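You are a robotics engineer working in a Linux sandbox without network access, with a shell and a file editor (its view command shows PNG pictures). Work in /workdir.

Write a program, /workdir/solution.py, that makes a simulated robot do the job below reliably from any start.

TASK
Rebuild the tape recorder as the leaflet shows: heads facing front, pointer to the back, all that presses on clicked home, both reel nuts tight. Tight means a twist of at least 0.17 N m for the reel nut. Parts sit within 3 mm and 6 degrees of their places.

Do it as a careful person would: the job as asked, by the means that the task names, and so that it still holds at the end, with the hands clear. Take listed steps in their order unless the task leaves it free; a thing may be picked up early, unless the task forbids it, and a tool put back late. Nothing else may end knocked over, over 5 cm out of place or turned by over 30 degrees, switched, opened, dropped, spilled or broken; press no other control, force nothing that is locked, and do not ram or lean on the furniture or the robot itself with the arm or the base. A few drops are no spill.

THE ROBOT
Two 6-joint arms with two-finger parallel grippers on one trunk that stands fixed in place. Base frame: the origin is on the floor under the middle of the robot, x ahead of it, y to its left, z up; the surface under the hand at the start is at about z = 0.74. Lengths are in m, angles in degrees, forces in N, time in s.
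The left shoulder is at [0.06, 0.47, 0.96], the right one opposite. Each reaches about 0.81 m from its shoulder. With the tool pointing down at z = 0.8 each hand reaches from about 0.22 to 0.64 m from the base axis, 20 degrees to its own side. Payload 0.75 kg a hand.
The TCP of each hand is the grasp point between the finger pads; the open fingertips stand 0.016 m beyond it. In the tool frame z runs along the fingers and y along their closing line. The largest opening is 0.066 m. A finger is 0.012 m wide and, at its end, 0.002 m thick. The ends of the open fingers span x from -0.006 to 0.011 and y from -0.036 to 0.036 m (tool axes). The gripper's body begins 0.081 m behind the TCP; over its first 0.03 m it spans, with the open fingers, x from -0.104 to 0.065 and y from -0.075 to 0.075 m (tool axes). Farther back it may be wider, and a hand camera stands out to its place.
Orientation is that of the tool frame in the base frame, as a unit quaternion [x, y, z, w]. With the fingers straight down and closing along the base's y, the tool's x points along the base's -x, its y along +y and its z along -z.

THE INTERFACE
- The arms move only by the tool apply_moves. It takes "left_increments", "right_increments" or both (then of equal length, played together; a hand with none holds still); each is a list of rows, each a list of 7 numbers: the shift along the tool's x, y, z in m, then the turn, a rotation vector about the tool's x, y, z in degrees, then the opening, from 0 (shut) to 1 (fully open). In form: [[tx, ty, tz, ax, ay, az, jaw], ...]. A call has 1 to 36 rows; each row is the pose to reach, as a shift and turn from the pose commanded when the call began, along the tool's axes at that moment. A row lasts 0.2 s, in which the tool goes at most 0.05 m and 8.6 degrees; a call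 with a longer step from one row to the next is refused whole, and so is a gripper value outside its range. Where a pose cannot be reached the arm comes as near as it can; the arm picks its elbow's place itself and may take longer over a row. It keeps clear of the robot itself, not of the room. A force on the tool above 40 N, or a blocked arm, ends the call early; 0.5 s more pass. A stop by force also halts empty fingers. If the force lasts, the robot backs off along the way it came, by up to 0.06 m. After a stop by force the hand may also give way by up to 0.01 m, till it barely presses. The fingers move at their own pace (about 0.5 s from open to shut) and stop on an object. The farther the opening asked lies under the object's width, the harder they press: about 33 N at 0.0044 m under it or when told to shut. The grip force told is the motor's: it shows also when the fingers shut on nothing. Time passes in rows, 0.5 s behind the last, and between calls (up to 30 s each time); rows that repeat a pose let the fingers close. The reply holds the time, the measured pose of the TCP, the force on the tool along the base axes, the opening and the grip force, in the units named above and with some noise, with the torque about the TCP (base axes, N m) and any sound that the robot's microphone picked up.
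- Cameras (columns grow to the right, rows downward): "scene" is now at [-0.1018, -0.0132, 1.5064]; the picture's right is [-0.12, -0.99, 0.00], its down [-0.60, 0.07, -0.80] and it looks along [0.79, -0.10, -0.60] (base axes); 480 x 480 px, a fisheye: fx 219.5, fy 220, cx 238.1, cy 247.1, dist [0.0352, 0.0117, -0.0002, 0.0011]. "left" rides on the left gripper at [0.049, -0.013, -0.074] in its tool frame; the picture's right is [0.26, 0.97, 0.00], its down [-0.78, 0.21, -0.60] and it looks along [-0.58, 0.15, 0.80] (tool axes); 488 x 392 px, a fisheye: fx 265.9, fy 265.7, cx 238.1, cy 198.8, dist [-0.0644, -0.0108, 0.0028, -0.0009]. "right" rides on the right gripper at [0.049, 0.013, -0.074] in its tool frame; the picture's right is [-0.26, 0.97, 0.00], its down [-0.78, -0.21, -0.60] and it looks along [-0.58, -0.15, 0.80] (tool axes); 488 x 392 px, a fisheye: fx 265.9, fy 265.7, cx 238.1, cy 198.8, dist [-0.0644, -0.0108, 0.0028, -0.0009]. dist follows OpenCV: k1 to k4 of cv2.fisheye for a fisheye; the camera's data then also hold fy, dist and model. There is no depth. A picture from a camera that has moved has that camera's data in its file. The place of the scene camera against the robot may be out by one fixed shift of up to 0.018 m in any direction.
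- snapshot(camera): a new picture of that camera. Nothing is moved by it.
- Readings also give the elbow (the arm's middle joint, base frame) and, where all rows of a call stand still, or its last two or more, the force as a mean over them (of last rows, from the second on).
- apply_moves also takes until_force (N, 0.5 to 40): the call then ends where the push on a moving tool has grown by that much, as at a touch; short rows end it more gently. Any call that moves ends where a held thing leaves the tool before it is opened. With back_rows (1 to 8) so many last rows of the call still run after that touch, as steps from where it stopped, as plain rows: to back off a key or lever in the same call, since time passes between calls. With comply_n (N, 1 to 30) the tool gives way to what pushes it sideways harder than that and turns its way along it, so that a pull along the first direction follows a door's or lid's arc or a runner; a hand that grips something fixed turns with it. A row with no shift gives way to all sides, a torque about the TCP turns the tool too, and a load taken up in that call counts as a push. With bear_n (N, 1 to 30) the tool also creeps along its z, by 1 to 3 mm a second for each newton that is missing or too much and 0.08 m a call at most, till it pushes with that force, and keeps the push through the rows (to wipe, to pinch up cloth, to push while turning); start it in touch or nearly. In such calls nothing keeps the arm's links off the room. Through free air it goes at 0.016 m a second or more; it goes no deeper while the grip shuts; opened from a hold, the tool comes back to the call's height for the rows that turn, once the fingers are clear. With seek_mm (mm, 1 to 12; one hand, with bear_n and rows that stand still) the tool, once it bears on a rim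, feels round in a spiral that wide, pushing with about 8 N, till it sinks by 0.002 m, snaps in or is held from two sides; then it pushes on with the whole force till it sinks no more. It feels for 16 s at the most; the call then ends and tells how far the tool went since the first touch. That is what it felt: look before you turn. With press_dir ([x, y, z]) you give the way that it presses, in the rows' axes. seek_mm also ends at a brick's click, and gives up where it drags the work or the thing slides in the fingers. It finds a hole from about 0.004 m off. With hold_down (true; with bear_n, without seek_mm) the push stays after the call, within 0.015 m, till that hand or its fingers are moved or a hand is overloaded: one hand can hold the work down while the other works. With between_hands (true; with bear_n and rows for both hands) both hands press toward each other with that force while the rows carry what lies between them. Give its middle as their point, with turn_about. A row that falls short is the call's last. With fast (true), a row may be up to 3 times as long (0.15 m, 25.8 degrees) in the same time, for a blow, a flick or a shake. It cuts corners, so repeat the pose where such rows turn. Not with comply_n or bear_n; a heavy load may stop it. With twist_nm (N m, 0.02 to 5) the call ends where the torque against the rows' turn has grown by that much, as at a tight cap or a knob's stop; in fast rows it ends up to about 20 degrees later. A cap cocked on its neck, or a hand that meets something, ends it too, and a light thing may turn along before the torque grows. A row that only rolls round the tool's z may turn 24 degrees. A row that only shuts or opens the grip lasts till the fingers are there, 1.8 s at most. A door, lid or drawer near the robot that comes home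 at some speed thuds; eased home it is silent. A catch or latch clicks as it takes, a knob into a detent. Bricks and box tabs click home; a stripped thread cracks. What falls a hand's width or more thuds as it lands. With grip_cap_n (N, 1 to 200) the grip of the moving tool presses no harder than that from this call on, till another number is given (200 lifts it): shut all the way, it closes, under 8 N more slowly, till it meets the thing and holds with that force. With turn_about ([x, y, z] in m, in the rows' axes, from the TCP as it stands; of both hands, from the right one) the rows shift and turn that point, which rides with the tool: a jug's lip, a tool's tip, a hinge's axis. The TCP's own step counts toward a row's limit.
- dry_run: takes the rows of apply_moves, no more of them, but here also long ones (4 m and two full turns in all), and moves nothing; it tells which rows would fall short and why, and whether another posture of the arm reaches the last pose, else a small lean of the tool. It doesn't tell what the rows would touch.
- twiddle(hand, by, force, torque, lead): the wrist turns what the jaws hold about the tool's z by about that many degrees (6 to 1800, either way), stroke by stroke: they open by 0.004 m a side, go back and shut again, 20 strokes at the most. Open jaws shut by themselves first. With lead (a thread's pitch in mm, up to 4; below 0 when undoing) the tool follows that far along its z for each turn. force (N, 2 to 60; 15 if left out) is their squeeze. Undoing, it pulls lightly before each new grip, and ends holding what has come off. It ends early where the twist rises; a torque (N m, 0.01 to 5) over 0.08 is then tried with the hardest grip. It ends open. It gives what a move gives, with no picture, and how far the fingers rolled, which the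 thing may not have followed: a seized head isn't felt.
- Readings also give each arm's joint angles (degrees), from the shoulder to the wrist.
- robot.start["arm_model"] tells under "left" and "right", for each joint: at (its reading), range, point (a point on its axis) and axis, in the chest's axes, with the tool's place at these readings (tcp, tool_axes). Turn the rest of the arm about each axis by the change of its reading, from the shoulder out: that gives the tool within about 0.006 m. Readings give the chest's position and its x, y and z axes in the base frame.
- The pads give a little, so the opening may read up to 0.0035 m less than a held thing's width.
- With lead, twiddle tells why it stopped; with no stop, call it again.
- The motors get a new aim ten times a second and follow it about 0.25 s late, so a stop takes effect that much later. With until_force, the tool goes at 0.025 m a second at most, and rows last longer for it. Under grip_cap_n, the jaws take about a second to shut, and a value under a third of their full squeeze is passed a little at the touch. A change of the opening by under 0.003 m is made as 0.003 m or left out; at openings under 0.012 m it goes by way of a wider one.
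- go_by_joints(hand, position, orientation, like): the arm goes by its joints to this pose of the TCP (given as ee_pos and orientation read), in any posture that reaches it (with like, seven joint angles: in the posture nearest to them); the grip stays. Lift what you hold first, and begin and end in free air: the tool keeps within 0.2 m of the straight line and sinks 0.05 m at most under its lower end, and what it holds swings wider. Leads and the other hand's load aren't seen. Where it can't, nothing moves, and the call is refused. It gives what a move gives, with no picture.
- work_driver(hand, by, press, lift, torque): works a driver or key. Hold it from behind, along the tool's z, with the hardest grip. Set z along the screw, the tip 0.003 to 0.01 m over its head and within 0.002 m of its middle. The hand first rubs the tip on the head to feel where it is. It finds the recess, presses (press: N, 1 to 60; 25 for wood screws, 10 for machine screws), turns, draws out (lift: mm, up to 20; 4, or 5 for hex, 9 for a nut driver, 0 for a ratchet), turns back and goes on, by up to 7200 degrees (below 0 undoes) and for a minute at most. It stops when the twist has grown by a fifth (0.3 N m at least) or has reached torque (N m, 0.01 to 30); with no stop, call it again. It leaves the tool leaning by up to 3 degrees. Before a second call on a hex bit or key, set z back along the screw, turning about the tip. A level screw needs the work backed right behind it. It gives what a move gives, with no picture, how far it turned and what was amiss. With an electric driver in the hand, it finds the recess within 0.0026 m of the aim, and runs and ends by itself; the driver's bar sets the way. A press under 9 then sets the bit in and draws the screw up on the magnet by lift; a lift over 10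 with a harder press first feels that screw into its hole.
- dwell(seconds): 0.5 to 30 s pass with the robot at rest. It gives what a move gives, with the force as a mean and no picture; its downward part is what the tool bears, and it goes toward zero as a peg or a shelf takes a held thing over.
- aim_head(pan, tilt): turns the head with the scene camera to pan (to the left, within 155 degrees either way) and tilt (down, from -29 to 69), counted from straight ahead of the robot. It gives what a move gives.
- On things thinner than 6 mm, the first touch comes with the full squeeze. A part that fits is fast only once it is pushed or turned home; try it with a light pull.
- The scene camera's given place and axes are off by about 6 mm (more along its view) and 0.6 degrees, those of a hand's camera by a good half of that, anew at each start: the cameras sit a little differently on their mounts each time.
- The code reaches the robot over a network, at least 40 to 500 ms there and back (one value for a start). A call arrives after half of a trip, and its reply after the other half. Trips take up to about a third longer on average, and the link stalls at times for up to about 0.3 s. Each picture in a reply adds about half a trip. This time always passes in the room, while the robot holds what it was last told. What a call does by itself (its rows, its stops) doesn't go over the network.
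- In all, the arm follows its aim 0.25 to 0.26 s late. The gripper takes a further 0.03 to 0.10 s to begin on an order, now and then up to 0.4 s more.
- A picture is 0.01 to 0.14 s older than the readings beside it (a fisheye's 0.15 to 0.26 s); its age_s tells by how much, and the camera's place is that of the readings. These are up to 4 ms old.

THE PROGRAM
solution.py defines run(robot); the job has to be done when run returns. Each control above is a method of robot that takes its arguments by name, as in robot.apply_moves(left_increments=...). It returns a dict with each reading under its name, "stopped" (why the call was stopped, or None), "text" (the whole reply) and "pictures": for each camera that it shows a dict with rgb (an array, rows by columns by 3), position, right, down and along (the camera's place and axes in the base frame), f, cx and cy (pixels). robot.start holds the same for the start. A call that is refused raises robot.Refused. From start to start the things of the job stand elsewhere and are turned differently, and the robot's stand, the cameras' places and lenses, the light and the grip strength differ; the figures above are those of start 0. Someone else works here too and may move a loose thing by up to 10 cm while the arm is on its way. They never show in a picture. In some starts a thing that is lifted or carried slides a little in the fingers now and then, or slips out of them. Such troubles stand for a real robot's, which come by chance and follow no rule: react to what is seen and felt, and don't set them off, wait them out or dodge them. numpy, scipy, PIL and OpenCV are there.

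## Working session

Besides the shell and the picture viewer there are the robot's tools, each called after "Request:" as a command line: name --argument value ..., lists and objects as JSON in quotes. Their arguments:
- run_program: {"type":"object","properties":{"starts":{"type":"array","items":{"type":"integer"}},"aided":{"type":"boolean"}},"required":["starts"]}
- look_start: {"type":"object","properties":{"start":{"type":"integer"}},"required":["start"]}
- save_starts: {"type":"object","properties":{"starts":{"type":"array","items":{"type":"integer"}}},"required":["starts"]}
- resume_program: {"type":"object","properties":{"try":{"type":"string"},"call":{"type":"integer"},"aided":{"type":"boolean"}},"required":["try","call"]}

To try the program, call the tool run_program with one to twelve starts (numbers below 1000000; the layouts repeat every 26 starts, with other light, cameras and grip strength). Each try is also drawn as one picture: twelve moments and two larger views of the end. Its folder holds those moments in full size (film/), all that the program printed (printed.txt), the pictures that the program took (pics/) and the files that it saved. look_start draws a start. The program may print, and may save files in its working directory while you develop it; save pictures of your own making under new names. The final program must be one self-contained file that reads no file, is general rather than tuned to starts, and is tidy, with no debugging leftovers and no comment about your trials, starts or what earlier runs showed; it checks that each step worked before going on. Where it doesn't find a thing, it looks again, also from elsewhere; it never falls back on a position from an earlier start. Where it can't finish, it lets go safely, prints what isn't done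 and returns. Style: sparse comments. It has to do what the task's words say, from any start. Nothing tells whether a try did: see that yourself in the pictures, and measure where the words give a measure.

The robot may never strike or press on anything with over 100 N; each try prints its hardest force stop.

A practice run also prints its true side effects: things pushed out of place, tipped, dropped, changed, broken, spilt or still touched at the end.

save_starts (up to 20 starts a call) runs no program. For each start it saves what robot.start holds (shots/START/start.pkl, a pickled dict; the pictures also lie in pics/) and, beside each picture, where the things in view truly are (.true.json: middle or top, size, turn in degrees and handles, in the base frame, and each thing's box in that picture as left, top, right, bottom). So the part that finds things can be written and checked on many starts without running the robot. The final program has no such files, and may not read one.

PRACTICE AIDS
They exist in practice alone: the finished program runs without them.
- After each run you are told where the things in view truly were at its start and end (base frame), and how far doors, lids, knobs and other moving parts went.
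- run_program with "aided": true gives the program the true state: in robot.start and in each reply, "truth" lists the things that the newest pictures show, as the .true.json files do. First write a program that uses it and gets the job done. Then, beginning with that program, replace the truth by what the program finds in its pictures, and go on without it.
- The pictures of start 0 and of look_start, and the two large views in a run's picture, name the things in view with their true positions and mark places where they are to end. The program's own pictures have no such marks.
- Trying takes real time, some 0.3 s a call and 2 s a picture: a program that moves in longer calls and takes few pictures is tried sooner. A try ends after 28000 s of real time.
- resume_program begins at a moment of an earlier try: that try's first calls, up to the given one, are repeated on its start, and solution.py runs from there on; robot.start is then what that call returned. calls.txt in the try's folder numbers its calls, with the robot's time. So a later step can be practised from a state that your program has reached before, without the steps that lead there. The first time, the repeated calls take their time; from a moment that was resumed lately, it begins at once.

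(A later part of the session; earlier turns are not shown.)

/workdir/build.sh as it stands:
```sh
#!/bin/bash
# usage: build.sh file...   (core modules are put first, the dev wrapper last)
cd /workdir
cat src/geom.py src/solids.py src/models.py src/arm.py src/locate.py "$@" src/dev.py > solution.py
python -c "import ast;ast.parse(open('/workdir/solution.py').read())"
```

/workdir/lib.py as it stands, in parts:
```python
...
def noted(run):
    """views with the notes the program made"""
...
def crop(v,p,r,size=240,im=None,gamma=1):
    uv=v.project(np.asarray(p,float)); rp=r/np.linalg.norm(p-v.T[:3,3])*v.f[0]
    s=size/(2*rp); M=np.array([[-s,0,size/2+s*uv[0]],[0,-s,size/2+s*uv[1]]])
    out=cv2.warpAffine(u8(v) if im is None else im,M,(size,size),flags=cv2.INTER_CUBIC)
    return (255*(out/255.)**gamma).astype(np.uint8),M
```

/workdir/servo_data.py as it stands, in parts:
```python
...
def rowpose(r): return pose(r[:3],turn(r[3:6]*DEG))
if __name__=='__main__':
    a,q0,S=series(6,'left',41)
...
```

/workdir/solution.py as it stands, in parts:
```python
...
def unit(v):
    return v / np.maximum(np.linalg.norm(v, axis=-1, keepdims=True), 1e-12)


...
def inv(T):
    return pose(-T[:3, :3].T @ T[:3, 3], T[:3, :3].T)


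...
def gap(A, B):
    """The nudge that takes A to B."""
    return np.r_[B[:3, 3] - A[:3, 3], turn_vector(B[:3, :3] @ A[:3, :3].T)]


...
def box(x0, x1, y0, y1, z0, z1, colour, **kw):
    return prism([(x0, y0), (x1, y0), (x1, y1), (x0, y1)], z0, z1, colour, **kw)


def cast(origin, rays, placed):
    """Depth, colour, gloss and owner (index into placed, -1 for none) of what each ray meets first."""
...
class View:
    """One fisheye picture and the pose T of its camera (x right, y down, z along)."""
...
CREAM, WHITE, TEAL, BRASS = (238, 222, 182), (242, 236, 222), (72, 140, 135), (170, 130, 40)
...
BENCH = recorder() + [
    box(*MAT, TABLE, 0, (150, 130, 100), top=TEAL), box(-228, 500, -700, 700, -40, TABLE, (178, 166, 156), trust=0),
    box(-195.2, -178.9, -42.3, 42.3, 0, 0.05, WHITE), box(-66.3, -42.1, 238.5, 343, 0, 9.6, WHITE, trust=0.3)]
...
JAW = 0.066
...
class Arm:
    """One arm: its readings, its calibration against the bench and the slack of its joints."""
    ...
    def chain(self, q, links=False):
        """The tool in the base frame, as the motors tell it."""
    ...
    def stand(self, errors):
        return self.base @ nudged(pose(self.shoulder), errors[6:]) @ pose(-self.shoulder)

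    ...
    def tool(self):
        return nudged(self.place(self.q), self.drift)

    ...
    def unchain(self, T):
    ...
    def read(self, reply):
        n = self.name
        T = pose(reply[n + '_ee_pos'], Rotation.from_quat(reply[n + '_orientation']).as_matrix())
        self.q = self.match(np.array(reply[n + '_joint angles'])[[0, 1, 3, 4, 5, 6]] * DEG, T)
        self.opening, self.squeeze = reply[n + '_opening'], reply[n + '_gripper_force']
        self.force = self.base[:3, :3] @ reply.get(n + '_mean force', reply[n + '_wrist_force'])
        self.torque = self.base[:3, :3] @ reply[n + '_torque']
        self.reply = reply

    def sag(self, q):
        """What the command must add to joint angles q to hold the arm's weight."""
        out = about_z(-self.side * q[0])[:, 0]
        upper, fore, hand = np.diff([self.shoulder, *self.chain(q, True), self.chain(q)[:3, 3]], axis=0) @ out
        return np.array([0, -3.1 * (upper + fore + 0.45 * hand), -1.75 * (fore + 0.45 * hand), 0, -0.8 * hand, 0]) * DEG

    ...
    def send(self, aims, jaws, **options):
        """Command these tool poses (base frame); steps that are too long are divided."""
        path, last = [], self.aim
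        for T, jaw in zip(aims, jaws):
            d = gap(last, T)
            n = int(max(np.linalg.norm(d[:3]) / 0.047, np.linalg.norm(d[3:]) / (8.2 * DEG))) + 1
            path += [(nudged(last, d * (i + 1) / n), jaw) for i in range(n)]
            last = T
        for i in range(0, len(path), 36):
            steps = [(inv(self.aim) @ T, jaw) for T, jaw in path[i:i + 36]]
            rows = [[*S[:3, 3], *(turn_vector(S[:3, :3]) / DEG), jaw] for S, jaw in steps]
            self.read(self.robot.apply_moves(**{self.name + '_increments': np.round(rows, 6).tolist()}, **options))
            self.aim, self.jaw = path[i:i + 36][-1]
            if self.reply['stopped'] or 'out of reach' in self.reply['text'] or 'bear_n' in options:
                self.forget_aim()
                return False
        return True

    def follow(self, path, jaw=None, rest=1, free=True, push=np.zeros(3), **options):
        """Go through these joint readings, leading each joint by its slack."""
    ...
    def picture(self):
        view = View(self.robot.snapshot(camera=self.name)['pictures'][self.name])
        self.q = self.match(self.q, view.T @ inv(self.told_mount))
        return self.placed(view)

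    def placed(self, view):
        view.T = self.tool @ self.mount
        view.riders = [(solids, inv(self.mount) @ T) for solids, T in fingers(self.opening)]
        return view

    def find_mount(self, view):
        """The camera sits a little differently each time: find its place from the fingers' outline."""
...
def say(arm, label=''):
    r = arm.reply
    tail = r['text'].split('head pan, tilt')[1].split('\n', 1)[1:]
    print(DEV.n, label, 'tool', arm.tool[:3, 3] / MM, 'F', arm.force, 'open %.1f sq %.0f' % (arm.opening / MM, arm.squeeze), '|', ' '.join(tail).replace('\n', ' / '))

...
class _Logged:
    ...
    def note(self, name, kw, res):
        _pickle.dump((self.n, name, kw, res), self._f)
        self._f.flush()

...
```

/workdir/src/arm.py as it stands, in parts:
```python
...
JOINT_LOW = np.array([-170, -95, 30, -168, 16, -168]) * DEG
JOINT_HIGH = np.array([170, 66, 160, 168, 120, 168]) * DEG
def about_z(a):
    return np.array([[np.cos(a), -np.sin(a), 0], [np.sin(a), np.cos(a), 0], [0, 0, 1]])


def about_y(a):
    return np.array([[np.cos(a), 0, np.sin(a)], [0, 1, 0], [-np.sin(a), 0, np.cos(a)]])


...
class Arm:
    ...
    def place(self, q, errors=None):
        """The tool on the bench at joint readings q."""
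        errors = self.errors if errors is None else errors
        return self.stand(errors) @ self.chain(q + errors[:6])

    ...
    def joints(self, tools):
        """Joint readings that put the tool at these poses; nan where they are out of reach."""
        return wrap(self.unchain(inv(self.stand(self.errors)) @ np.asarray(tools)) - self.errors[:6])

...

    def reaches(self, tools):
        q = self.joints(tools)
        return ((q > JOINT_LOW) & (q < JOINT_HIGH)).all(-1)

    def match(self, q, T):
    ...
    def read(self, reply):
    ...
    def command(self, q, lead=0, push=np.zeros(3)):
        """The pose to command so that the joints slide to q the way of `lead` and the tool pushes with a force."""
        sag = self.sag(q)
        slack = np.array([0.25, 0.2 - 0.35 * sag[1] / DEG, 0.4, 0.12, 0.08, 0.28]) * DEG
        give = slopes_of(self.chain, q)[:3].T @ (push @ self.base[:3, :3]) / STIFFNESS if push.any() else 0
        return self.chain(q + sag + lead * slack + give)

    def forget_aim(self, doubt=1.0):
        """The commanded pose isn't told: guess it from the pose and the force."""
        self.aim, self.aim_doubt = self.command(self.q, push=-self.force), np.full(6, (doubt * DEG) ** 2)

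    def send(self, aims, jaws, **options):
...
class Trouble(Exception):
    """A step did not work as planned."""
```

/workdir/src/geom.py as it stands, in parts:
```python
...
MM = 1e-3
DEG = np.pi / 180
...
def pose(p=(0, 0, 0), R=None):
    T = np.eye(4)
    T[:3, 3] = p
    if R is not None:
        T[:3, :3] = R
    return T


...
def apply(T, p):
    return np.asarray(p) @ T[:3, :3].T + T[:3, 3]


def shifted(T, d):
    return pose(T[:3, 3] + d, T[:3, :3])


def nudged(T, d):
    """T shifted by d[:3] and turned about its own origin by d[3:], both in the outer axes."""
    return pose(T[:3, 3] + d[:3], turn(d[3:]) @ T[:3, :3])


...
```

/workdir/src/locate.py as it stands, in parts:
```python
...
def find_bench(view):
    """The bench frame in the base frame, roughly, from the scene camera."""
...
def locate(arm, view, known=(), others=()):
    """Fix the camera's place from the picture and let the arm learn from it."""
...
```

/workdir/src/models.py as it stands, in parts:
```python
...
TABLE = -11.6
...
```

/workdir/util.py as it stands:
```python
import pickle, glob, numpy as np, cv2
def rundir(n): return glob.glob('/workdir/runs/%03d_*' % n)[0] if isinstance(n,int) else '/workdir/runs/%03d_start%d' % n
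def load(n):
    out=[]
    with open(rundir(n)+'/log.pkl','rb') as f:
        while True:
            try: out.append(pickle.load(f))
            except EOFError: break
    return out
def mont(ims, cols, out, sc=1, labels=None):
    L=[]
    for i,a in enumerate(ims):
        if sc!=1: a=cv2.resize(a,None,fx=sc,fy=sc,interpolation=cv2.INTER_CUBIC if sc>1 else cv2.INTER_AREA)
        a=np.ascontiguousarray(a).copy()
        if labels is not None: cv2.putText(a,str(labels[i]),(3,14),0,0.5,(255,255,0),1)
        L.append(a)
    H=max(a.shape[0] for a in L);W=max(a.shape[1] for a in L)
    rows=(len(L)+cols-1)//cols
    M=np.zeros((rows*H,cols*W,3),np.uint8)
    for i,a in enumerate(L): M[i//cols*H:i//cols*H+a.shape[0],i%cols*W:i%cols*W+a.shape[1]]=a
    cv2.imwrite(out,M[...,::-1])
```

View /workdir/v/a.png

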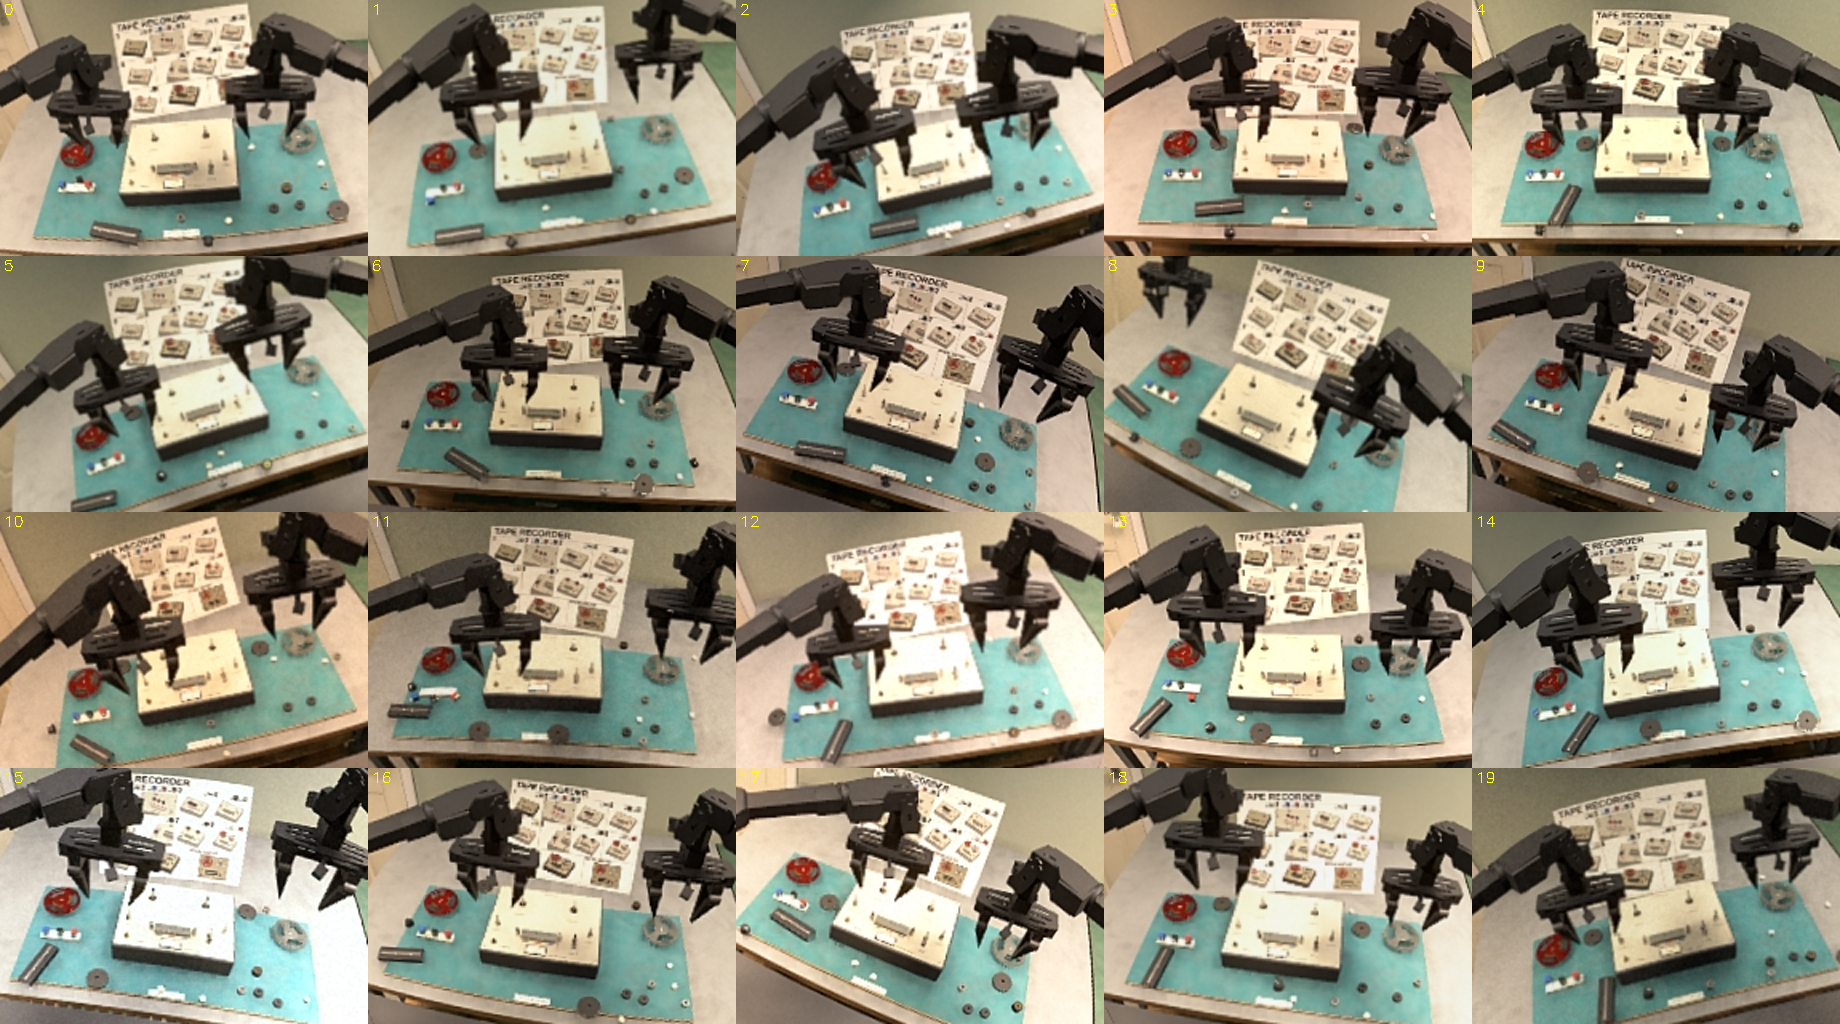

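```bash
cd /workdir
cat > t1.py <<'E'
from lib import *
V=noted(5)
print([(v.n,v.label) for v in V])
E
python t1.py; cat exp/e2.py | head -40; grep -n "heard\|stopped" -r runs/006_start0/out.txt | head
```

```text
[(2, 'home'), (4, 'cal'), (7, 'cal'), (11, 'cal'), (14, 'cal'), (17, 'cal'), (20, 'cal'), (23, 'cal'), (26, 'gripper'), (28, 'gripper'), (30, 'gripper'), (32, 'gripper'), (34, 'gripper'), (40, 'guide'), (43, 'guide'), (46, 'guide'), (50, 'knob'), (54, 'knob'), (59, 'knob'), (63, 'cover'), (67, 'cover'), (72, 'cover'), (76, 'heads'), (80, 'heads'), (85, 'heads'), (89, 'red'), (93, 'red'), (98, 'red'), (103, 'cap'), (107, 'cap'), (112, 'cap'), (116, 'nut'), (120, 'nut'), (125, 'nut'), (129, 'pinch'), (133, 'pinch'), (138, 'pinch'), (142, 'platform'), (146, 'platform'), (151, 'platform'), (155, 'silver'), (159, 'silver'), (164, 'silver')]

def run(robot):
    L, R = setup(robot)
    O = np.array([0.4765, 0.125, 0.751])
    homes = {L: pose([-0.2, 0.3, 0.3], axes(0)), R: pose([-0.2, -0.45, 0.3], axes(0))}
    hop(R, homes[R]); look(R, 'home')
    for a, p, h, l in [(L, (-0.08, 0.05, 0.18), -30, 0), (L, (-0.05, 0.1, 0.16), -80, -20), (L, (-0.05, 0.05, 0.16), 10, 20), (L, (-0.1, 0.2, 0.2), -40, -10),
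                       (R, (-0.1, -0.2, 0.2), 40, 0), (R, (-0.08, -0.12, 0.17), 80, 10), (R, (-0.15, -0.2, 0.2), 0, -10)]:
        if a is R: hop(L, homes[L])
        T = pose(p, axes(h * DEG, l * DEG)); hop(a, T); print(' miss', gap(T, a.tool) / U6); look(a, 'cal')
    hop(R, pose(np.array([0.38, -0.09, 1.08]) - O, axes(90 * DEG, 54 * DEG)))
    for h in (0, -45, -90, -135, -180):
        hop(L, pose(np.array([0.38, 0.10, 1.0]) - O, axes(h * DEG)))
        DEV.note('other', {}, L.tool); v = R.picture(); DEV.note('view', {'label': 'gripper'}, dict(T=v.T, other=L.tool))
    hop(L, homes[L]); hop(R, homes[R])
    parts = [(L, 'guide', (0.326, 0.126, 0.758)), (L, 'knob', (0.264, 0.064, 0.751)), (L, 'cover', (0.291, 0.285, 0.758)),
             (L, 'heads', (0.43, 0.415, 0.766)), (L, 'red', (0.542, 0.443, 0.765)),
             (R, 'cap', (0.311, 0.014, 0.756)), (R, 'nut', (0.332, -0.095, 0.758)), (R, 'pinch', (0.386, -0.134, 0.758)),
             (R, 'platform', (0.305, -0.246, 0.757)), (R, 'silver', (0.543, -0.193, 0.765))]
    for a, name, p in parts:
        if name == 'cap': hop(L, homes[L])
        p = np.array(p) - O
        b = bearing(a, p)
        first = True
        for h, l, back in [(0, -25, 0.045), (0, 25, 0.045), (-70 * a.side, 5, 0.045), (70 * a.side, 5, 0.045)]:
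            Rm = axes(b + h * DEG, l * DEG)
            T = pose(p - Rm[:, 2] * back, Rm)
            if not a.reaches(T): print('skip', name, h, l); continue
            hop(a, T, 0.15 if first else 0.07); first = False
            print(' miss', gap(T, a.tool) / U6); look(a, name)
    for a in (L, R): print(a.errors[:6] / DEG, a.errors[6:] / U6, a.sag / DEG)
```

```bash
cd /workdir && cat > t1.py <<'E'
from lib import *
V=noted(5)
O=np.array([0.4765,0.125,0.7513])
P=dict(knob=((0.264,0.064,0.751),.025),cover=((0.291,0.285,0.758),.075),heads=((0.435,0.415,0.76),.05),red=((0.542,0.443,0.765),.06),silver=((0.543,-0.193,0.765),.06),nut=((0.332,-0.095,0.758),.022),platform=((0.305,-0.246,0.757),.04),guide=((0.326,0.126,0.758),.018))
ims=[crop(v,np.array(P[v.label][0])-O,P[v.label][1],300,gamma=.75)[0] for v in V if v.label in P]
mont(ims,6,'v/a.png')
E
python t1.py
```

```text
(no output)
```

View /workdir/v/a.png

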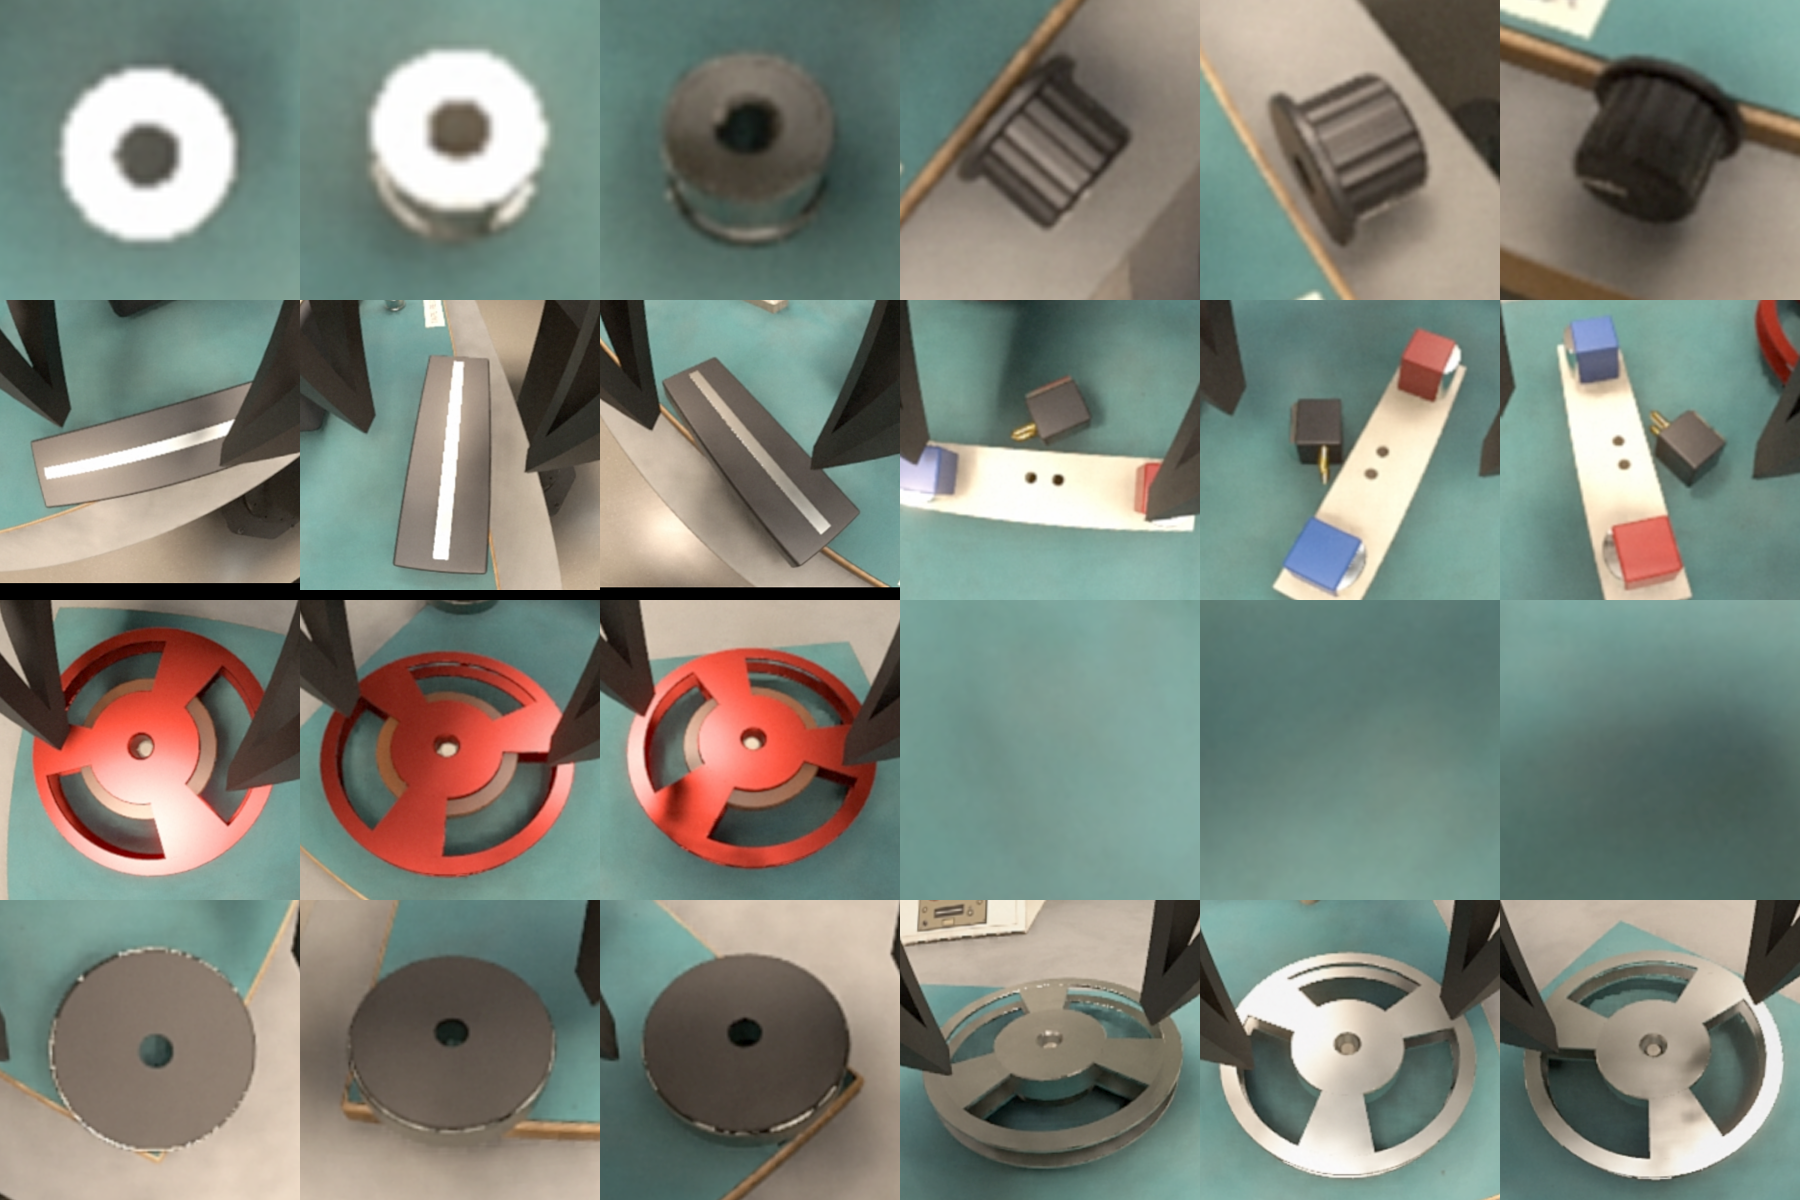

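```bash
cd /workdir && python - <<'E'
import re
s=open('src/arm.py').read()
s=s.replace('''    def forget_aim(self, doubt=1.0):
        """The commanded pose isn't told: guess it from the pose and the force."""
        self.aim, self.aim_doubt = self.command(self.q, push=-self.force), np.full(6, (doubt * DEG) ** 2)
''','''    def forget_aim(self, doubt=0.5):
        """The commanded pose isn't told: guess it from the pose."""
        self.aim, self.aim_doubt = self.command(self.q), np.full(6, (doubt * DEG) ** 2)
''')
open('src/arm.py','w').write(s)
E
cat > src/plan.py <<'E'


# ---------------------------------------------------------------- room for the hand

PAD = np.array([4.3, 0, 13.5]) * MM
DOWN = np.diag([-1.0, 1, -1])


def facing(heading, lean=0.0):
    """Tool axes: fingers down, leaning forward along the heading, the camera behind them."""
    return about_z(heading) @ about_y(-lean) @ DOWN


def hull_points(a, b, step):
    """Points on the skin between two rectangles (z, x0, x1, y0, y1), in mm."""
    points = []
    for t in np.linspace(0, 1, int(abs(a[0] - b[0]) / step) + 2):
        z, x0, x1, y0, y1 = np.array(a) + (np.array(b) - a) * t
        x, y = np.meshgrid(np.linspace(x0, x1, int((x1 - x0) / step) + 2), np.linspace(y0, y1, int((y1 - y0) / step) + 2))
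        skin = np.ones(x.shape, bool)
        skin[1:-1, 1:-1] = t == 0
        points.append(np.c_[x[skin], y[skin], np.full(skin.sum(), z)])
    return np.vstack(points) * MM


TIP_POINTS = hull_points((16, -0.6, 9.2, 0, 1.7), (0, -6.5, 12.3, 1.6, 8.8), 3.5)
SHANK_POINTS = np.vstack([hull_points((-4, -8, 13, 2, 10.6), (-38, -20.3, 19.7, 5.4, 25.7), 6),
                          hull_points((-40, -21, 28, 6, 27), (-70, -28, 28, 7, 28), 9)])
BODY_POINTS = np.vstack([hull_points((-70, 43, 65, -26, 26), (-92, 43, 65, -26, 26), 9),
                         hull_points((-75, -26, 20, -75, 75), (-102, -26, 20, -75, 75), 12),
                         hull_points((-97, -105, -30, -23, 23), (-135, -105, -30, -23, 23), 12),
                         hull_points((-135, -40, 40, -35, 35), (-230, -40, 40, -35, 35), 24)])


def both_sides(points, opening):
    points = points + [0, opening / 2, 0]
    return np.vstack([points, points * [1, -1, 1]])


class Relief:
    """The height of all that stands on the table, per millimetre, widened by three margins."""

    corner, size = np.array([-0.42, -0.64]), (800, 1280)

    def __init__(self, placed):
        z = np.full(self.size, TABLE * MM, np.float32)
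        for p in sorted((apply(T, s.points) for solids, T in placed for s in solids), key=lambda p: p[:, 2].max()):
            cells = ((p[:, :2] - self.corner) / MM).round().astype(np.int32)[:, ::-1]
            cv2.fillConvexPoly(z, cv2.convexHull(np.ascontiguousarray(cells)), float(p[:, 2].max()))
        self.maps = [cv2.dilate(z, cv2.getStructuringElement(cv2.MORPH_ELLIPSE, (k, k))) for k in (3, 9)]
        self.maps.append(cv2.dilate(z, np.ones((25, 25), np.uint8)))

    def height(self, points, margin):
        i = np.clip(((points[..., :2] - self.corner) / MM + 0.5).astype(int), 0, np.array(self.size) - 1)
        return self.maps[margin][i[..., 0], i[..., 1]]

    def room(self, tools, points, margin):
        """For each tool pose, the least height of these tool points over the relief."""
        p = points @ np.swapaxes(tools[..., :3, :3], -1, -2) + tools[..., None, :3, 3]
        return (p[..., 2] - self.height(p, margin)).min(-1)


def posture_cost(arm, tools):
    """What it costs the arm to stand at these poses; infinite where it can't, or can't rise from them."""
    q = arm.joints(tools)
    above = tools.copy()
    above[..., 2, 3] += 0.04
    free = np.minimum(q - JOINT_LOW, JOINT_HIGH - q) / DEG
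    cost = (np.clip(1 - free / [15, 15, 16, 15, 15, 15], 0, 1) ** 2).sum(-1) + 0.1 * (q[..., 3] ** 2 + 0.3 * q[..., 5] ** 2)
    return np.where((free > 0).all(-1) & arm.reaches(above), cost, np.inf)


def room_cost(relief, tools, opening):
    """What it costs to have the hand at these poses for lack of room; infinite where it would hit something."""
    tips, shanks = both_sides(TIP_POINTS, opening), both_sides(SHANK_POINTS, opening)
    cost = np.where(relief.room(tools, tips, 0) > -0.0003, 0.0, np.inf)
    for points, margin, least, ample in ((shanks, 0, 0.001, 0.001), (BODY_POINTS, 1, 0.004, 0.015),
                                         (np.vstack([tips, shanks]), 1, -1, 0), (BODY_POINTS, 2, -1, 0.008)):
        live = np.isfinite(cost)
        room = relief.room(tools[live], points, margin)
        cost[live] += np.where(room < least, np.inf, 0.6 * np.clip((ample - room) / 0.008, 0, 1))
    return cost


def paced(path, tools, step):
    """Joint readings at even steps along a path, easing in and out."""
    length = np.maximum(np.linalg.norm(np.diff(tools[:, :3, 3], axis=0), axis=1) / step,
                        np.abs(np.diff(path, axis=0)).max(1) / (6.5 * DEG))
    s = np.r_[0, np.cumsum(length + 1e-6)]
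    speed = np.minimum(1, 0.35 * np.minimum(np.arange(1, int(s[-1]) + 5), np.arange(int(s[-1]) + 4, 0, -1)))
    at = np.cumsum(speed) * s[-1] / speed.sum()
    return np.stack([np.interp(at, s, path[:, j]) for j in range(6)], 1)


def route(arm, goal, relief, outline, step, margin=0.014):
    """Joint readings to the goal: straight up, over all that is in the way, and straight down."""
    def rise(T):
        lift = np.clip(margin - relief.room(T, outline, 2), 0, 0.12)
        tools = np.array([shifted(T, Z * h) for h in np.linspace(0, lift, int(lift / 0.005) + 1)])
        return arm.joints(tools[:max(1, np.cumprod(arm.reaches(tools, 8 * DEG)).sum())])
    up, down = rise(arm.place(arm.q)), rise(nudged(goal, -arm.drift))
    if np.isnan(down).any():
        raise Trouble('the %s hand cannot reach its goal' % arm.name)
    up[0] = arm.q
    n = int(np.abs(down[-1] - up[-1]).max() / DEG) + 2
    cruise = np.linspace(up[-1], down[-1], n)
    for _ in range(40):
        low = relief.room(np.array([arm.place(q) for q in cruise]), outline, 2) < margin - 0.004
        if not low.any():
            break
        cruise[:, 1] -= ndimage.uniform_filter1d(ndimage.maximum_filter1d(low * 1.0, 5), 5) * 0.7 * DEG
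    path = np.vstack([up, cruise, down[::-1]])
    return paced(path, np.array([arm.place(q) for q in path]), step)
E
python - <<'E'
s=open('/workdir/src/arm.py').read()
s=s.replace('''    def reaches(self, tools):
        q = self.joints(tools)
        return ((q > JOINT_LOW) & (q < JOINT_HIGH)).all(-1)
''','''    def reaches(self, tools, beyond=0.0):
        q = self.joints(tools)
        return ((q > JOINT_LOW - beyond * [0.4, 1, 1, 0.6, 0.6, 0.6]) & (q < JOINT_HIGH + beyond * 0.4)).all(-1)
''').replace('beyond * [0.4, 1, 1, 0.6, 0.6, 0.6]','beyond * np.array([0.4, 1, 1, 0.6, 0.6, 0.6])')
open('/workdir/src/arm.py','w').write(s)
E
cat > t1.py <<'E'
from lib import *
import pickle
# leaflet corners in a few start pictures
ims=[]
for s in (2,11,12,6):
    st=pickle.load(open(f'shots/{s}/start.pkl','rb'))
    ims.append(st['pictures']['scene']['rgb'][120:330,90:390])
mont(ims,2,'v/a.png',3)
E
python t1.py
```

```text
(no output)
```

```bash
cd /workdir && cat > exp/base2.py <<'E'

np.set_printoptions(precision=2, suppress=True, linewidth=200)
U6 = np.repeat([MM, DEG], 3)
I4 = np.eye(4)
LEAFLET = [box(195, 400, -220, 220, TABLE, 320, WHITE, trust=0)]

def mode():
    import os
    return int(os.getcwd().split('start')[-1]) // 26

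def say(arm, label=''):
    r = arm.reply
    tail = r['text'].split('head pan, tilt')[1].split('\n', 1)[1:]
    print(DEV.n, 't%.0f' % r['t'], label, 'tool', arm.tool[:3, 3] / MM, 'F', arm.force, 'open %.1f sq %.0f' % (arm.opening / MM, arm.squeeze), '|', ' '.join(tail).replace('\n', ' / '))

def note_view(arm, v, label, s, **kw):
    DEV.note('view', {'label': label}, dict(T=v.T, tool=arm.tool, mount=arm.mount, q=arm.q, opening=arm.opening, support=s, base=arm.base, stand=arm.stand(arm.errors), **kw))
E
cat > exp/e6.py <<'E'

class Cell:
    def __init__(self, robot):
        B = find_bench(View(robot.start['pictures']['scene']))
        self.B = B
        self.arms = [Arm(robot, h, B) for h in ('left', 'right')]
        for a in self.arms:
            v = View(robot.start['pictures'][a.name]); a.find_mount(v); a.placed(v); print(a.name, locate(a, v))
            a.parked = False
        self.relief = Relief([(BENCH, I4), (LEAFLET, I4), ([box(-230, 200, -500, 480, 0, 30, WHITE)], I4)])

    def travel(self, a, T, step=0.04):
        for b in self.arms:
            if b is not a and not b.parked:
                self.move(b, b.base @ pose([0.33, b.side * 0.45, 0.98], facing(0)), 0.04); b.parked = True
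        a.parked = False
        self.move(a, T, step)

    def move(self, a, T, step):
        outline = np.vstack([both_sides(TIP_POINTS, JAW), both_sides(SHANK_POINTS, JAW), BODY_POINTS])
        a.follow(route(a, T, self.relief, outline, step), jaw=1.0)

    def look_at(self, p, distance, arms, seen=()):
        best = (np.inf,)
        R = np.array([facing(h * DEG, l * DEG) for h in range(-180, 180, 15) for l in (-35, -25, -12, 0, 12, 25, 35)])
        for a in arms:
            ray = R @ unit(PAD + [0.008, 0, 0] - a.mount[:3, 3])
            tools = np.tile(I4, (len(R), 1, 1)); tools[:, :3, :3] = R
            tools[:, :3, 3] = p - ray * distance - R @ a.mount[:3, 3]
            cost = posture_cost(a, tools) + room_cost(self.relief, tools - pose(Z * 0.01) + I4, JAW)
            cost += ((np.arccos(-ray[:, 2]) - 22 * DEG) / (20 * DEG)) ** 2 + 0.3 * np.abs(a.joints(tools) - a.q).max(1) + 0.5 * a.parked
            cost -= 0.5 * (unit(ray * [1, 1, 0]) @ unit(-p * [1, 0.6, 0]))
            for d in seen: cost += 3 * np.exp(-np.sum((ray - d) ** 2, 1) / 0.2)
            cost += 10 * (cast(p + Z * 0.01, -ray, [(BENCH, I4)])[3] >= 0)
            i = np.argmin(np.nan_to_num(cost, nan=np.inf))
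            if cost[i] < best[0]: best = (cost[i], a, tools[i], ray[i])
        if len(best) == 1: print('no view', p); return None
        _, a, T, ray = best
        self.travel(a, T)
        m = gap(T, a.tool) / U6
        v = a.picture(); T0 = v.T.copy(); s = locate(a, v)
        print(DEV.n, a.name, p / MM, 'cost %.1f' % best[0], 'ray', ray, 'miss', m[:3], 'sup %.2f' % s, 'corr', gap(T0, v.T) / U6)
        return a, v, ray, s

def run(robot):
    c = Cell(robot)
    L, R = c.arms
    things = {}
    def gather():
        for t in DEV.truth or []:
            things[(t['name'], tuple(np.round(t['centre'], 2)))] = t
    gather()
    for a in c.arms:
        for x, y in ((-170, 0), (-180, 150), (-180, 290), (-170, 420), (-40, 400), (110, 380), (130, 230), (-20, 230)):
            r = c.look_at(np.array([x, y * a.side, 0]) * MM, 0.24, c.arms if y == 0 else [a])
            if r: note_view(r[0], r[1], 'survey', r[3]); gather()
    odd = [t for t in things.values() if t['tilt'] > 5 or 'knob' in t['name']]
    rest = [t for t in things.values() if t['tilt'] <= 5 and any(k in t['name'] for k in ('cap', 'nut', 'roller'))]
    rest.sort(key=lambda t: t['centre'][2])
    todo = odd + rest[:3] + [t for t in rest[3:] if 'nut' in t['name']][:1]
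    todo.sort(key=lambda t: t['centre'][1])
    for t in todo:
        p = apply(inv(c.B), t['centre']); seen = []
        for k in range(3 if t in odd else 2):
            r = c.look_at(p, 0.14, c.arms, seen)
            if r: note_view(r[0], r[1], t['name'], r[3], thing=t); seen.append(r[2])
    print('B', c.B[:3, 3])
E
sed -i 's#src/locate.py "\$@"#src/locate.py src/plan.py "$@"#' build.sh && ./build.sh exp/base2.py exp/e6.py
cat > fake.py <<'E'
"""A kinematic stand-in for the robot, to shake out plain bugs offline."""
import pickle, sys, os, numpy as np, time
from scipy.spatial.transform import Rotation
class Fake:
    class Refused(Exception): pass
    def __init__(self, s, G):
        self.G=G; self.start=pickle.load(open(f'/workdir/shots/{s}/start.pkl','rb'))
        O,things=pickle.load(open('/workdir/layouts.pkl','rb'))[s]
        self.start['truth']=things; self.O=O
        self.arms={h:G['Arm'](self,h,G['pose'](O)) for h in ('left','right')}
        self.state=dict(self.start); self.t=0
    def reply(self):
        r=dict(self.state); r.update(t=self.t,stopped=None,text='head pan, tilt\n',pictures={})
        for h,a in self.arms.items():
            T=a.chain(a.q); r[h+'_ee_pos']=T[:3,3]; r[h+'_orientation']=Rotation.from_matrix(T[:3,:3]).as_quat()
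            r[h+'_joint angles']=np.insert(np.degrees(a.q),2,0); r[h+'_opening']=a.opening
        return r
    def apply_moves(self,**kw):
        G=self.G
        for h,a in self.arms.items():
            rows=kw.get(h+'_increments')
            if rows is None: continue
            assert 1<=len(rows)<=36; last=np.eye(4)
            for r in rows:
                S=G['pose'](r[:3],G['turn'](np.radians(r[3:6]))); d=G['gap'](last,S); last=S
                assert np.linalg.norm(d[:3])<.05 and np.linalg.norm(d[3:])<.15 and 0<=r[6]<=1
            a.aim=a.aim@S; q=a.unchain(a.aim); assert not np.isnan(q).any(),'reach'
            a.q=q-a.sag(q); a.opening=rows[-1][6]*.066; self.t+=.2*len(rows)+.8
        return self.reply()
    def snapshot(self,camera):
        G=self.G; a=self.arms[camera]; p=dict(self.start['pictures'][camera]); T=a.chain(a.q)@a.told_mount
        p.update(position=T[:3,3],right=T[:3,0],down=T[:3,1],along=T[:3,2]); self.t+=.5
        r=self.reply(); r['pictures']={camera:p}; return r
if __name__=='__main__':
    G={}; exec(open('/workdir/solution.py').read(),G)
    real=G['locate']; G['locate']=lambda *a,**k:.9
    os.makedirs('/tmp/fk_start0',exist_ok=True); os.chdir('/tmp/fk_start0')
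    f=Fake(int(sys.argv[1]),G); G['run'](f); print('sim t',f.t); print(open('out.txt').read()[-int(sys.argv[2]):])
E
python fake.py 12 5000
```

```text
real 1 cpu 1 calls 64
sim t 131.80000000000007
left 0.9
right 0.9
3 right [-170.    0.    0.] cost -0.3 ray [ 0.41 -0.02 -0.91] miss [-1.08  2.31 -4.18] sup 0.90 corr [0. 0. 0. 0. 0. 0.]
6 left [-180.  150.    0.] cost 0.3 ray [ 0.34 -0.21 -0.91] miss [ 0.93 -3.61 -3.63] sup 0.90 corr [0. 0. 0. 0. 0. 0.]
8 left [-180.  290.    0.] cost -0.3 ray [ 0.34 -0.21 -0.91] miss [0.55 3.72 3.33] sup 0.90 corr [0. 0. 0. 0. 0. 0.]
10 left [-170.  420.    0.] cost -0.3 ray [ 0.34 -0.21 -0.91] miss [-0.94  0.81 -0.07] sup 0.90 corr [0. 0. 0. 0. 0. 0.]
12 left [-40. 400.   0.] cost -0.2 ray [ 0.19 -0.36 -0.91] miss [ 2.48  0.23 -4.04] sup 0.90 corr [0. 0. 0. 0. 0. 0.]
14 left [110. 380.   0.] cost 0.0 ray [ 0.19 -0.36 -0.91] miss [ 0.3   1.05 -3.94] sup 0.90 corr [0. 0. 0. 0. 0. 0.]
16 left [130. 230.   0.] cost 0.5 ray [ 0.37 -0.45 -0.81] miss [-2.49 -4.42 -3.33] sup 0.90 corr [0. 0. 0. 0. 0. 0.]
18 left [-20. 230.   0.] cost -0.3 ray [ 0.09 -0.39 -0.91] miss [-1.16 -0.61 10.21] sup 0.90 corr [0. 0. 0. 0. 0. 0.]
20 left [-170.    0.    0.] cost -0.0 ray [ 0.28 -0.3  -0.91] miss [ 0.2  -1.89 -5.52] sup 0.90 corr [0. 0. 0. 0. 0. 0.]
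23 right [-180. -150.    0.] cost 0.2 ray [ 0.37  0.19 -0.91] miss [ 2.43  3.41 -0.89] sup 0.90 corr [0. 0. 0. 0. 0. 0.]
25 right [-180. -290.    0.] cost -0.3 ray [ 0.37  0.19 -0.91] miss [-2.15 -2.84  1.98] sup 0.90 corr [0. 0. 0. 0. 0. 0.]
27 right [-170. -420.    0.] cost -0.2 ray [ 0.37  0.19 -0.91] miss [-2.23 -0.37  0.09] sup 0.90 corr [0. 0. 0. 0. 0. 0.]
29 right [ -40. -400.    0.] cost -0.2 ray [ 0.23  0.35 -0.91] miss [ 2.5   2.15 -3.6 ] sup 0.90 corr [0. 0. 0. 0. 0. 0.]
31 right [ 110. -380.    0.] cost -0.0 ray [ 0.02  0.41 -0.91] miss [ 0.11  0.34 -4.24] sup 0.90 corr [0. 0. 0. 0. 0. 0.]
33 right [ 130. -230.    0.] cost 0.5 ray [ 0.31  0.28 -0.91] miss [ 0.83  0.65 -0.78] sup 0.90 corr [0. 0. 0. 0. 0. 0.]
35 right [ -20. -230.    0.] cost -0.2 ray [ 0.13  0.39 -0.91] miss [-1.2  -0.69  8.17] sup 0.90 corr [0. 0. 0. 0. 0. 0.]
37 right [ -92.   -339.14    5.  ] cost -0.3 ray [ 0.23  0.35 -0.91] miss [ 0.01 -3.15  1.48] sup 0.90 corr [0. 0. 0. 0. 0. 0.]
39 right [ -92.   -339.14    5.  ] cost 1.1 ray [ 0.35 -0.23 -0.91] miss [ 1.1   1.97 -4.89] sup 0.90 corr [0. 0. 0. 0. 0. 0.]
41 right [ -73.   -252.14    7.  ] cost -0.1 ray [ 0.37  0.19 -0.91] miss [-0.39  0.43 -1.15] sup 0.90 corr [0. 0. 0. 0. 0. 0.]
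43 right [ -73.   -252.14    7.  ] cost 0.8 ray [-0.19  0.37 -0.91] miss [ 1.15 -3.1  -0.18] sup 0.90 corr [0. 0. 0. 0. 0. 0.]
45 right [-138.   -232.14    7.  ] cost -0.1 ray [ 0.13  0.39 -0.91] miss [-2.77  1.44  4.91] sup 0.90 corr [0. 0. 0. 0. 0. 0.]
47 right [-138.   -232.14    7.  ] cost 0.8 ray [ 0.39 -0.13 -0.91] miss [ 1.04  1.36 -3.33] sup 0.90 corr [0. 0. 0. 0. 0. 0.]
no view [-0.2  -0.22  0.  ]
no view [-0.2  -0.22  0.  ]
no view [-0.2  -0.22  0.  ]
49 right [-215.   -159.14   -6.  ] cost 2.7 ray [ 0.74 -0.13 -0.66] miss [-2.84 -4.88 -2.44] sup 0.90 corr [0. 0. 0. 0. 0. 0.]
51 right [-215.   -159.14   -6.  ] cost 5.2 ray [ 0.74 -0.13 -0.66] miss [ 1.68 -2.74 -0.58] sup 0.90 corr [0. 0. 0. 0. 0. 0.]
53 right [-215.   -159.14   -6.  ] cost 8.2 ray [ 0.74 -0.13 -0.66] miss [-1.16  0.63 -0.22] sup 0.90 corr [0. 0. 0. 0. 0. 0.]
55 right [-176.    -18.14    7.  ] cost -0.1 ray [ 0.39 -0.13 -0.91] miss [3.79 2.27 1.74] sup 0.90 corr [0. 0. 0. 0. 0. 0.]
57 right [-176.    -18.14    7.  ] cost 0.9 ray [ 0.13  0.39 -0.91] miss [ 1.21 -0.39  9.06] sup 0.90 corr [0. 0. 0. 0. 0. 0.]
no view [ 0.17  0.31 -0.  ]
no view [ 0.17  0.31 -0.  ]
no view [ 0.17  0.31 -0.  ]
60 left [-64.   338.86   8.  ] cost 0.3 ray [ 0.28 -0.3  -0.91] miss [ 0.4  -3.69 -3.71] sup 0.90 corr [0. 0. 0. 0. 0. 0.]
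62 left [-64.   338.86   8.  ] cost 1.0 ray [-0.3  -0.28 -0.91] miss [2.85 1.8  4.18] sup 0.90 corr [0. 0. 0. 0. 0. 0.]
64 left [-64.   338.86   8.  ] cost 1.9 ray [ 0.3   0.28 -0.91] miss [-4.68 -1.44 -6.13] sup 0.90 corr [0. 0. 0. 0. 0. 0.]
no view [-0.05  0.4   0.  ]
no view [-0.05  0.4   0.  ]
no view [-0.05  0.4   0.  ]
B [ 0.52 -0.06  0.75]
```

```bash
cd /workdir && python - <<'E'
s=open('exp/e6.py').read()
s=s.replace("p = apply(inv(c.B), t['centre']); seen = []","p = np.array(t['centre']) - O; seen = []").replace("c.look_at(p, 0.14,","c.look_at(p, 0.165,").replace("480, 0, 30, WHITE","480, 0, 25, WHITE")
s=s.replace("    odd = [t","    O = true_origin(things.values())\n    odd = [t")
open('exp/e6.py','w').write(s)
open('exp/base2.py','a').write('''
def true_origin(things):
    r = [t for t in things if 'red tape' in t['name']] or [t for t in things if 'silver' in t['name']]
    o = np.array(r[0]['centre']) - [.0655, .318 if 'red' in r[0]['name'] else -.318, 0]
    return np.array([0.4765 if o[0] < .5 else 0.5265, round(o[1] / .025) * .025, 0.7513])
''')
E
./build.sh exp/base2.py exp/e6.py && python fake.py 12 1500
```

```text
real 2 cpu 2 calls 82
sim t 188.5
corr [0. 0. 0. 0. 0. 0.]
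59 right [-221.5 -147.    -6.3] cost 1.8 ray [-0.41  0.02 -0.91] miss [ 1.94  0.7  -3.72] sup 0.90 corr [0. 0. 0. 0. 0. 0.]
61 right [-182.5   -6.     6.7] cost 0.2 ray [ 0.24  0.01 -0.97] miss [-2.77  1.72 -1.64] sup 0.90 corr [0. 0. 0. 0. 0. 0.]
63 right [-182.5   -6.     6.7] cost 1.1 ray [-0.19  0.37 -0.91] miss [ 1.82 -2.65  7.79] sup 0.90 corr [0. 0. 0. 0. 0. 0.]
66 left [165.5 324.   -2.3] cost 1.2 ray [ 0.02 -0.22 -0.98] miss [-0.6  -6.32 -7.49] sup 0.90 corr [0. 0. 0. 0. 0. 0.]
68 left [165.5 324.   -2.3] cost 2.5 ray [ 0.58 -0.06 -0.81] miss [-0.53  0.16 -1.32] sup 0.90 corr [0. 0. 0. 0. 0. 0.]
70 left [165.5 324.   -2.3] cost 3.0 ray [ 0.45 -0.6  -0.66] miss [ 2.29  4.31 13.65] sup 0.90 corr [0. 0. 0. 0. 0. 0.]
72 left [-70.5 351.    7.7] cost -0.2 ray [ 0.19 -0.36 -0.91] miss [-2.3  -2.34  0.64] sup 0.90 corr [0. 0. 0. 0. 0. 0.]
74 left [-70.5 351.    7.7] cost 1.2 ray [-0.36 -0.19 -0.91] miss [ 2.23  1.7  -6.8 ] sup 0.90 corr [0. 0. 0. 0. 0. 0.]
76 left [-70.5 351.    7.7] cost 1.8 ray [ 0.36  0.19 -0.91] miss [-2.57 -2.44  5.65] sup 0.90 corr [0. 0. 0. 0. 0. 0.]
78 left [-56.5 416.    0.7] cost 0.0 ray [ 0.34 -0.21 -0.91] miss [ 0.67  2.74 -0.11] sup 0.90 corr [0. 0. 0. 0. 0. 0.]
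80 left [-56.5 416.    0.7] cost 0.8 ray [-0.21 -0.34 -0.91] miss [ 1.79  0.09 -6.22] sup 0.90 corr [0. 0. 0. 0. 0. 0.]
82 left [-56.5 416.    0.7] cost 2.0 ray [ 0.12  0.39 -0.91] miss [-2.26 -3.15  5.56] sup 0.90 corr [0. 0. 0. 0. 0. 0.]
B [ 0.52 -0.06  0.75]
```

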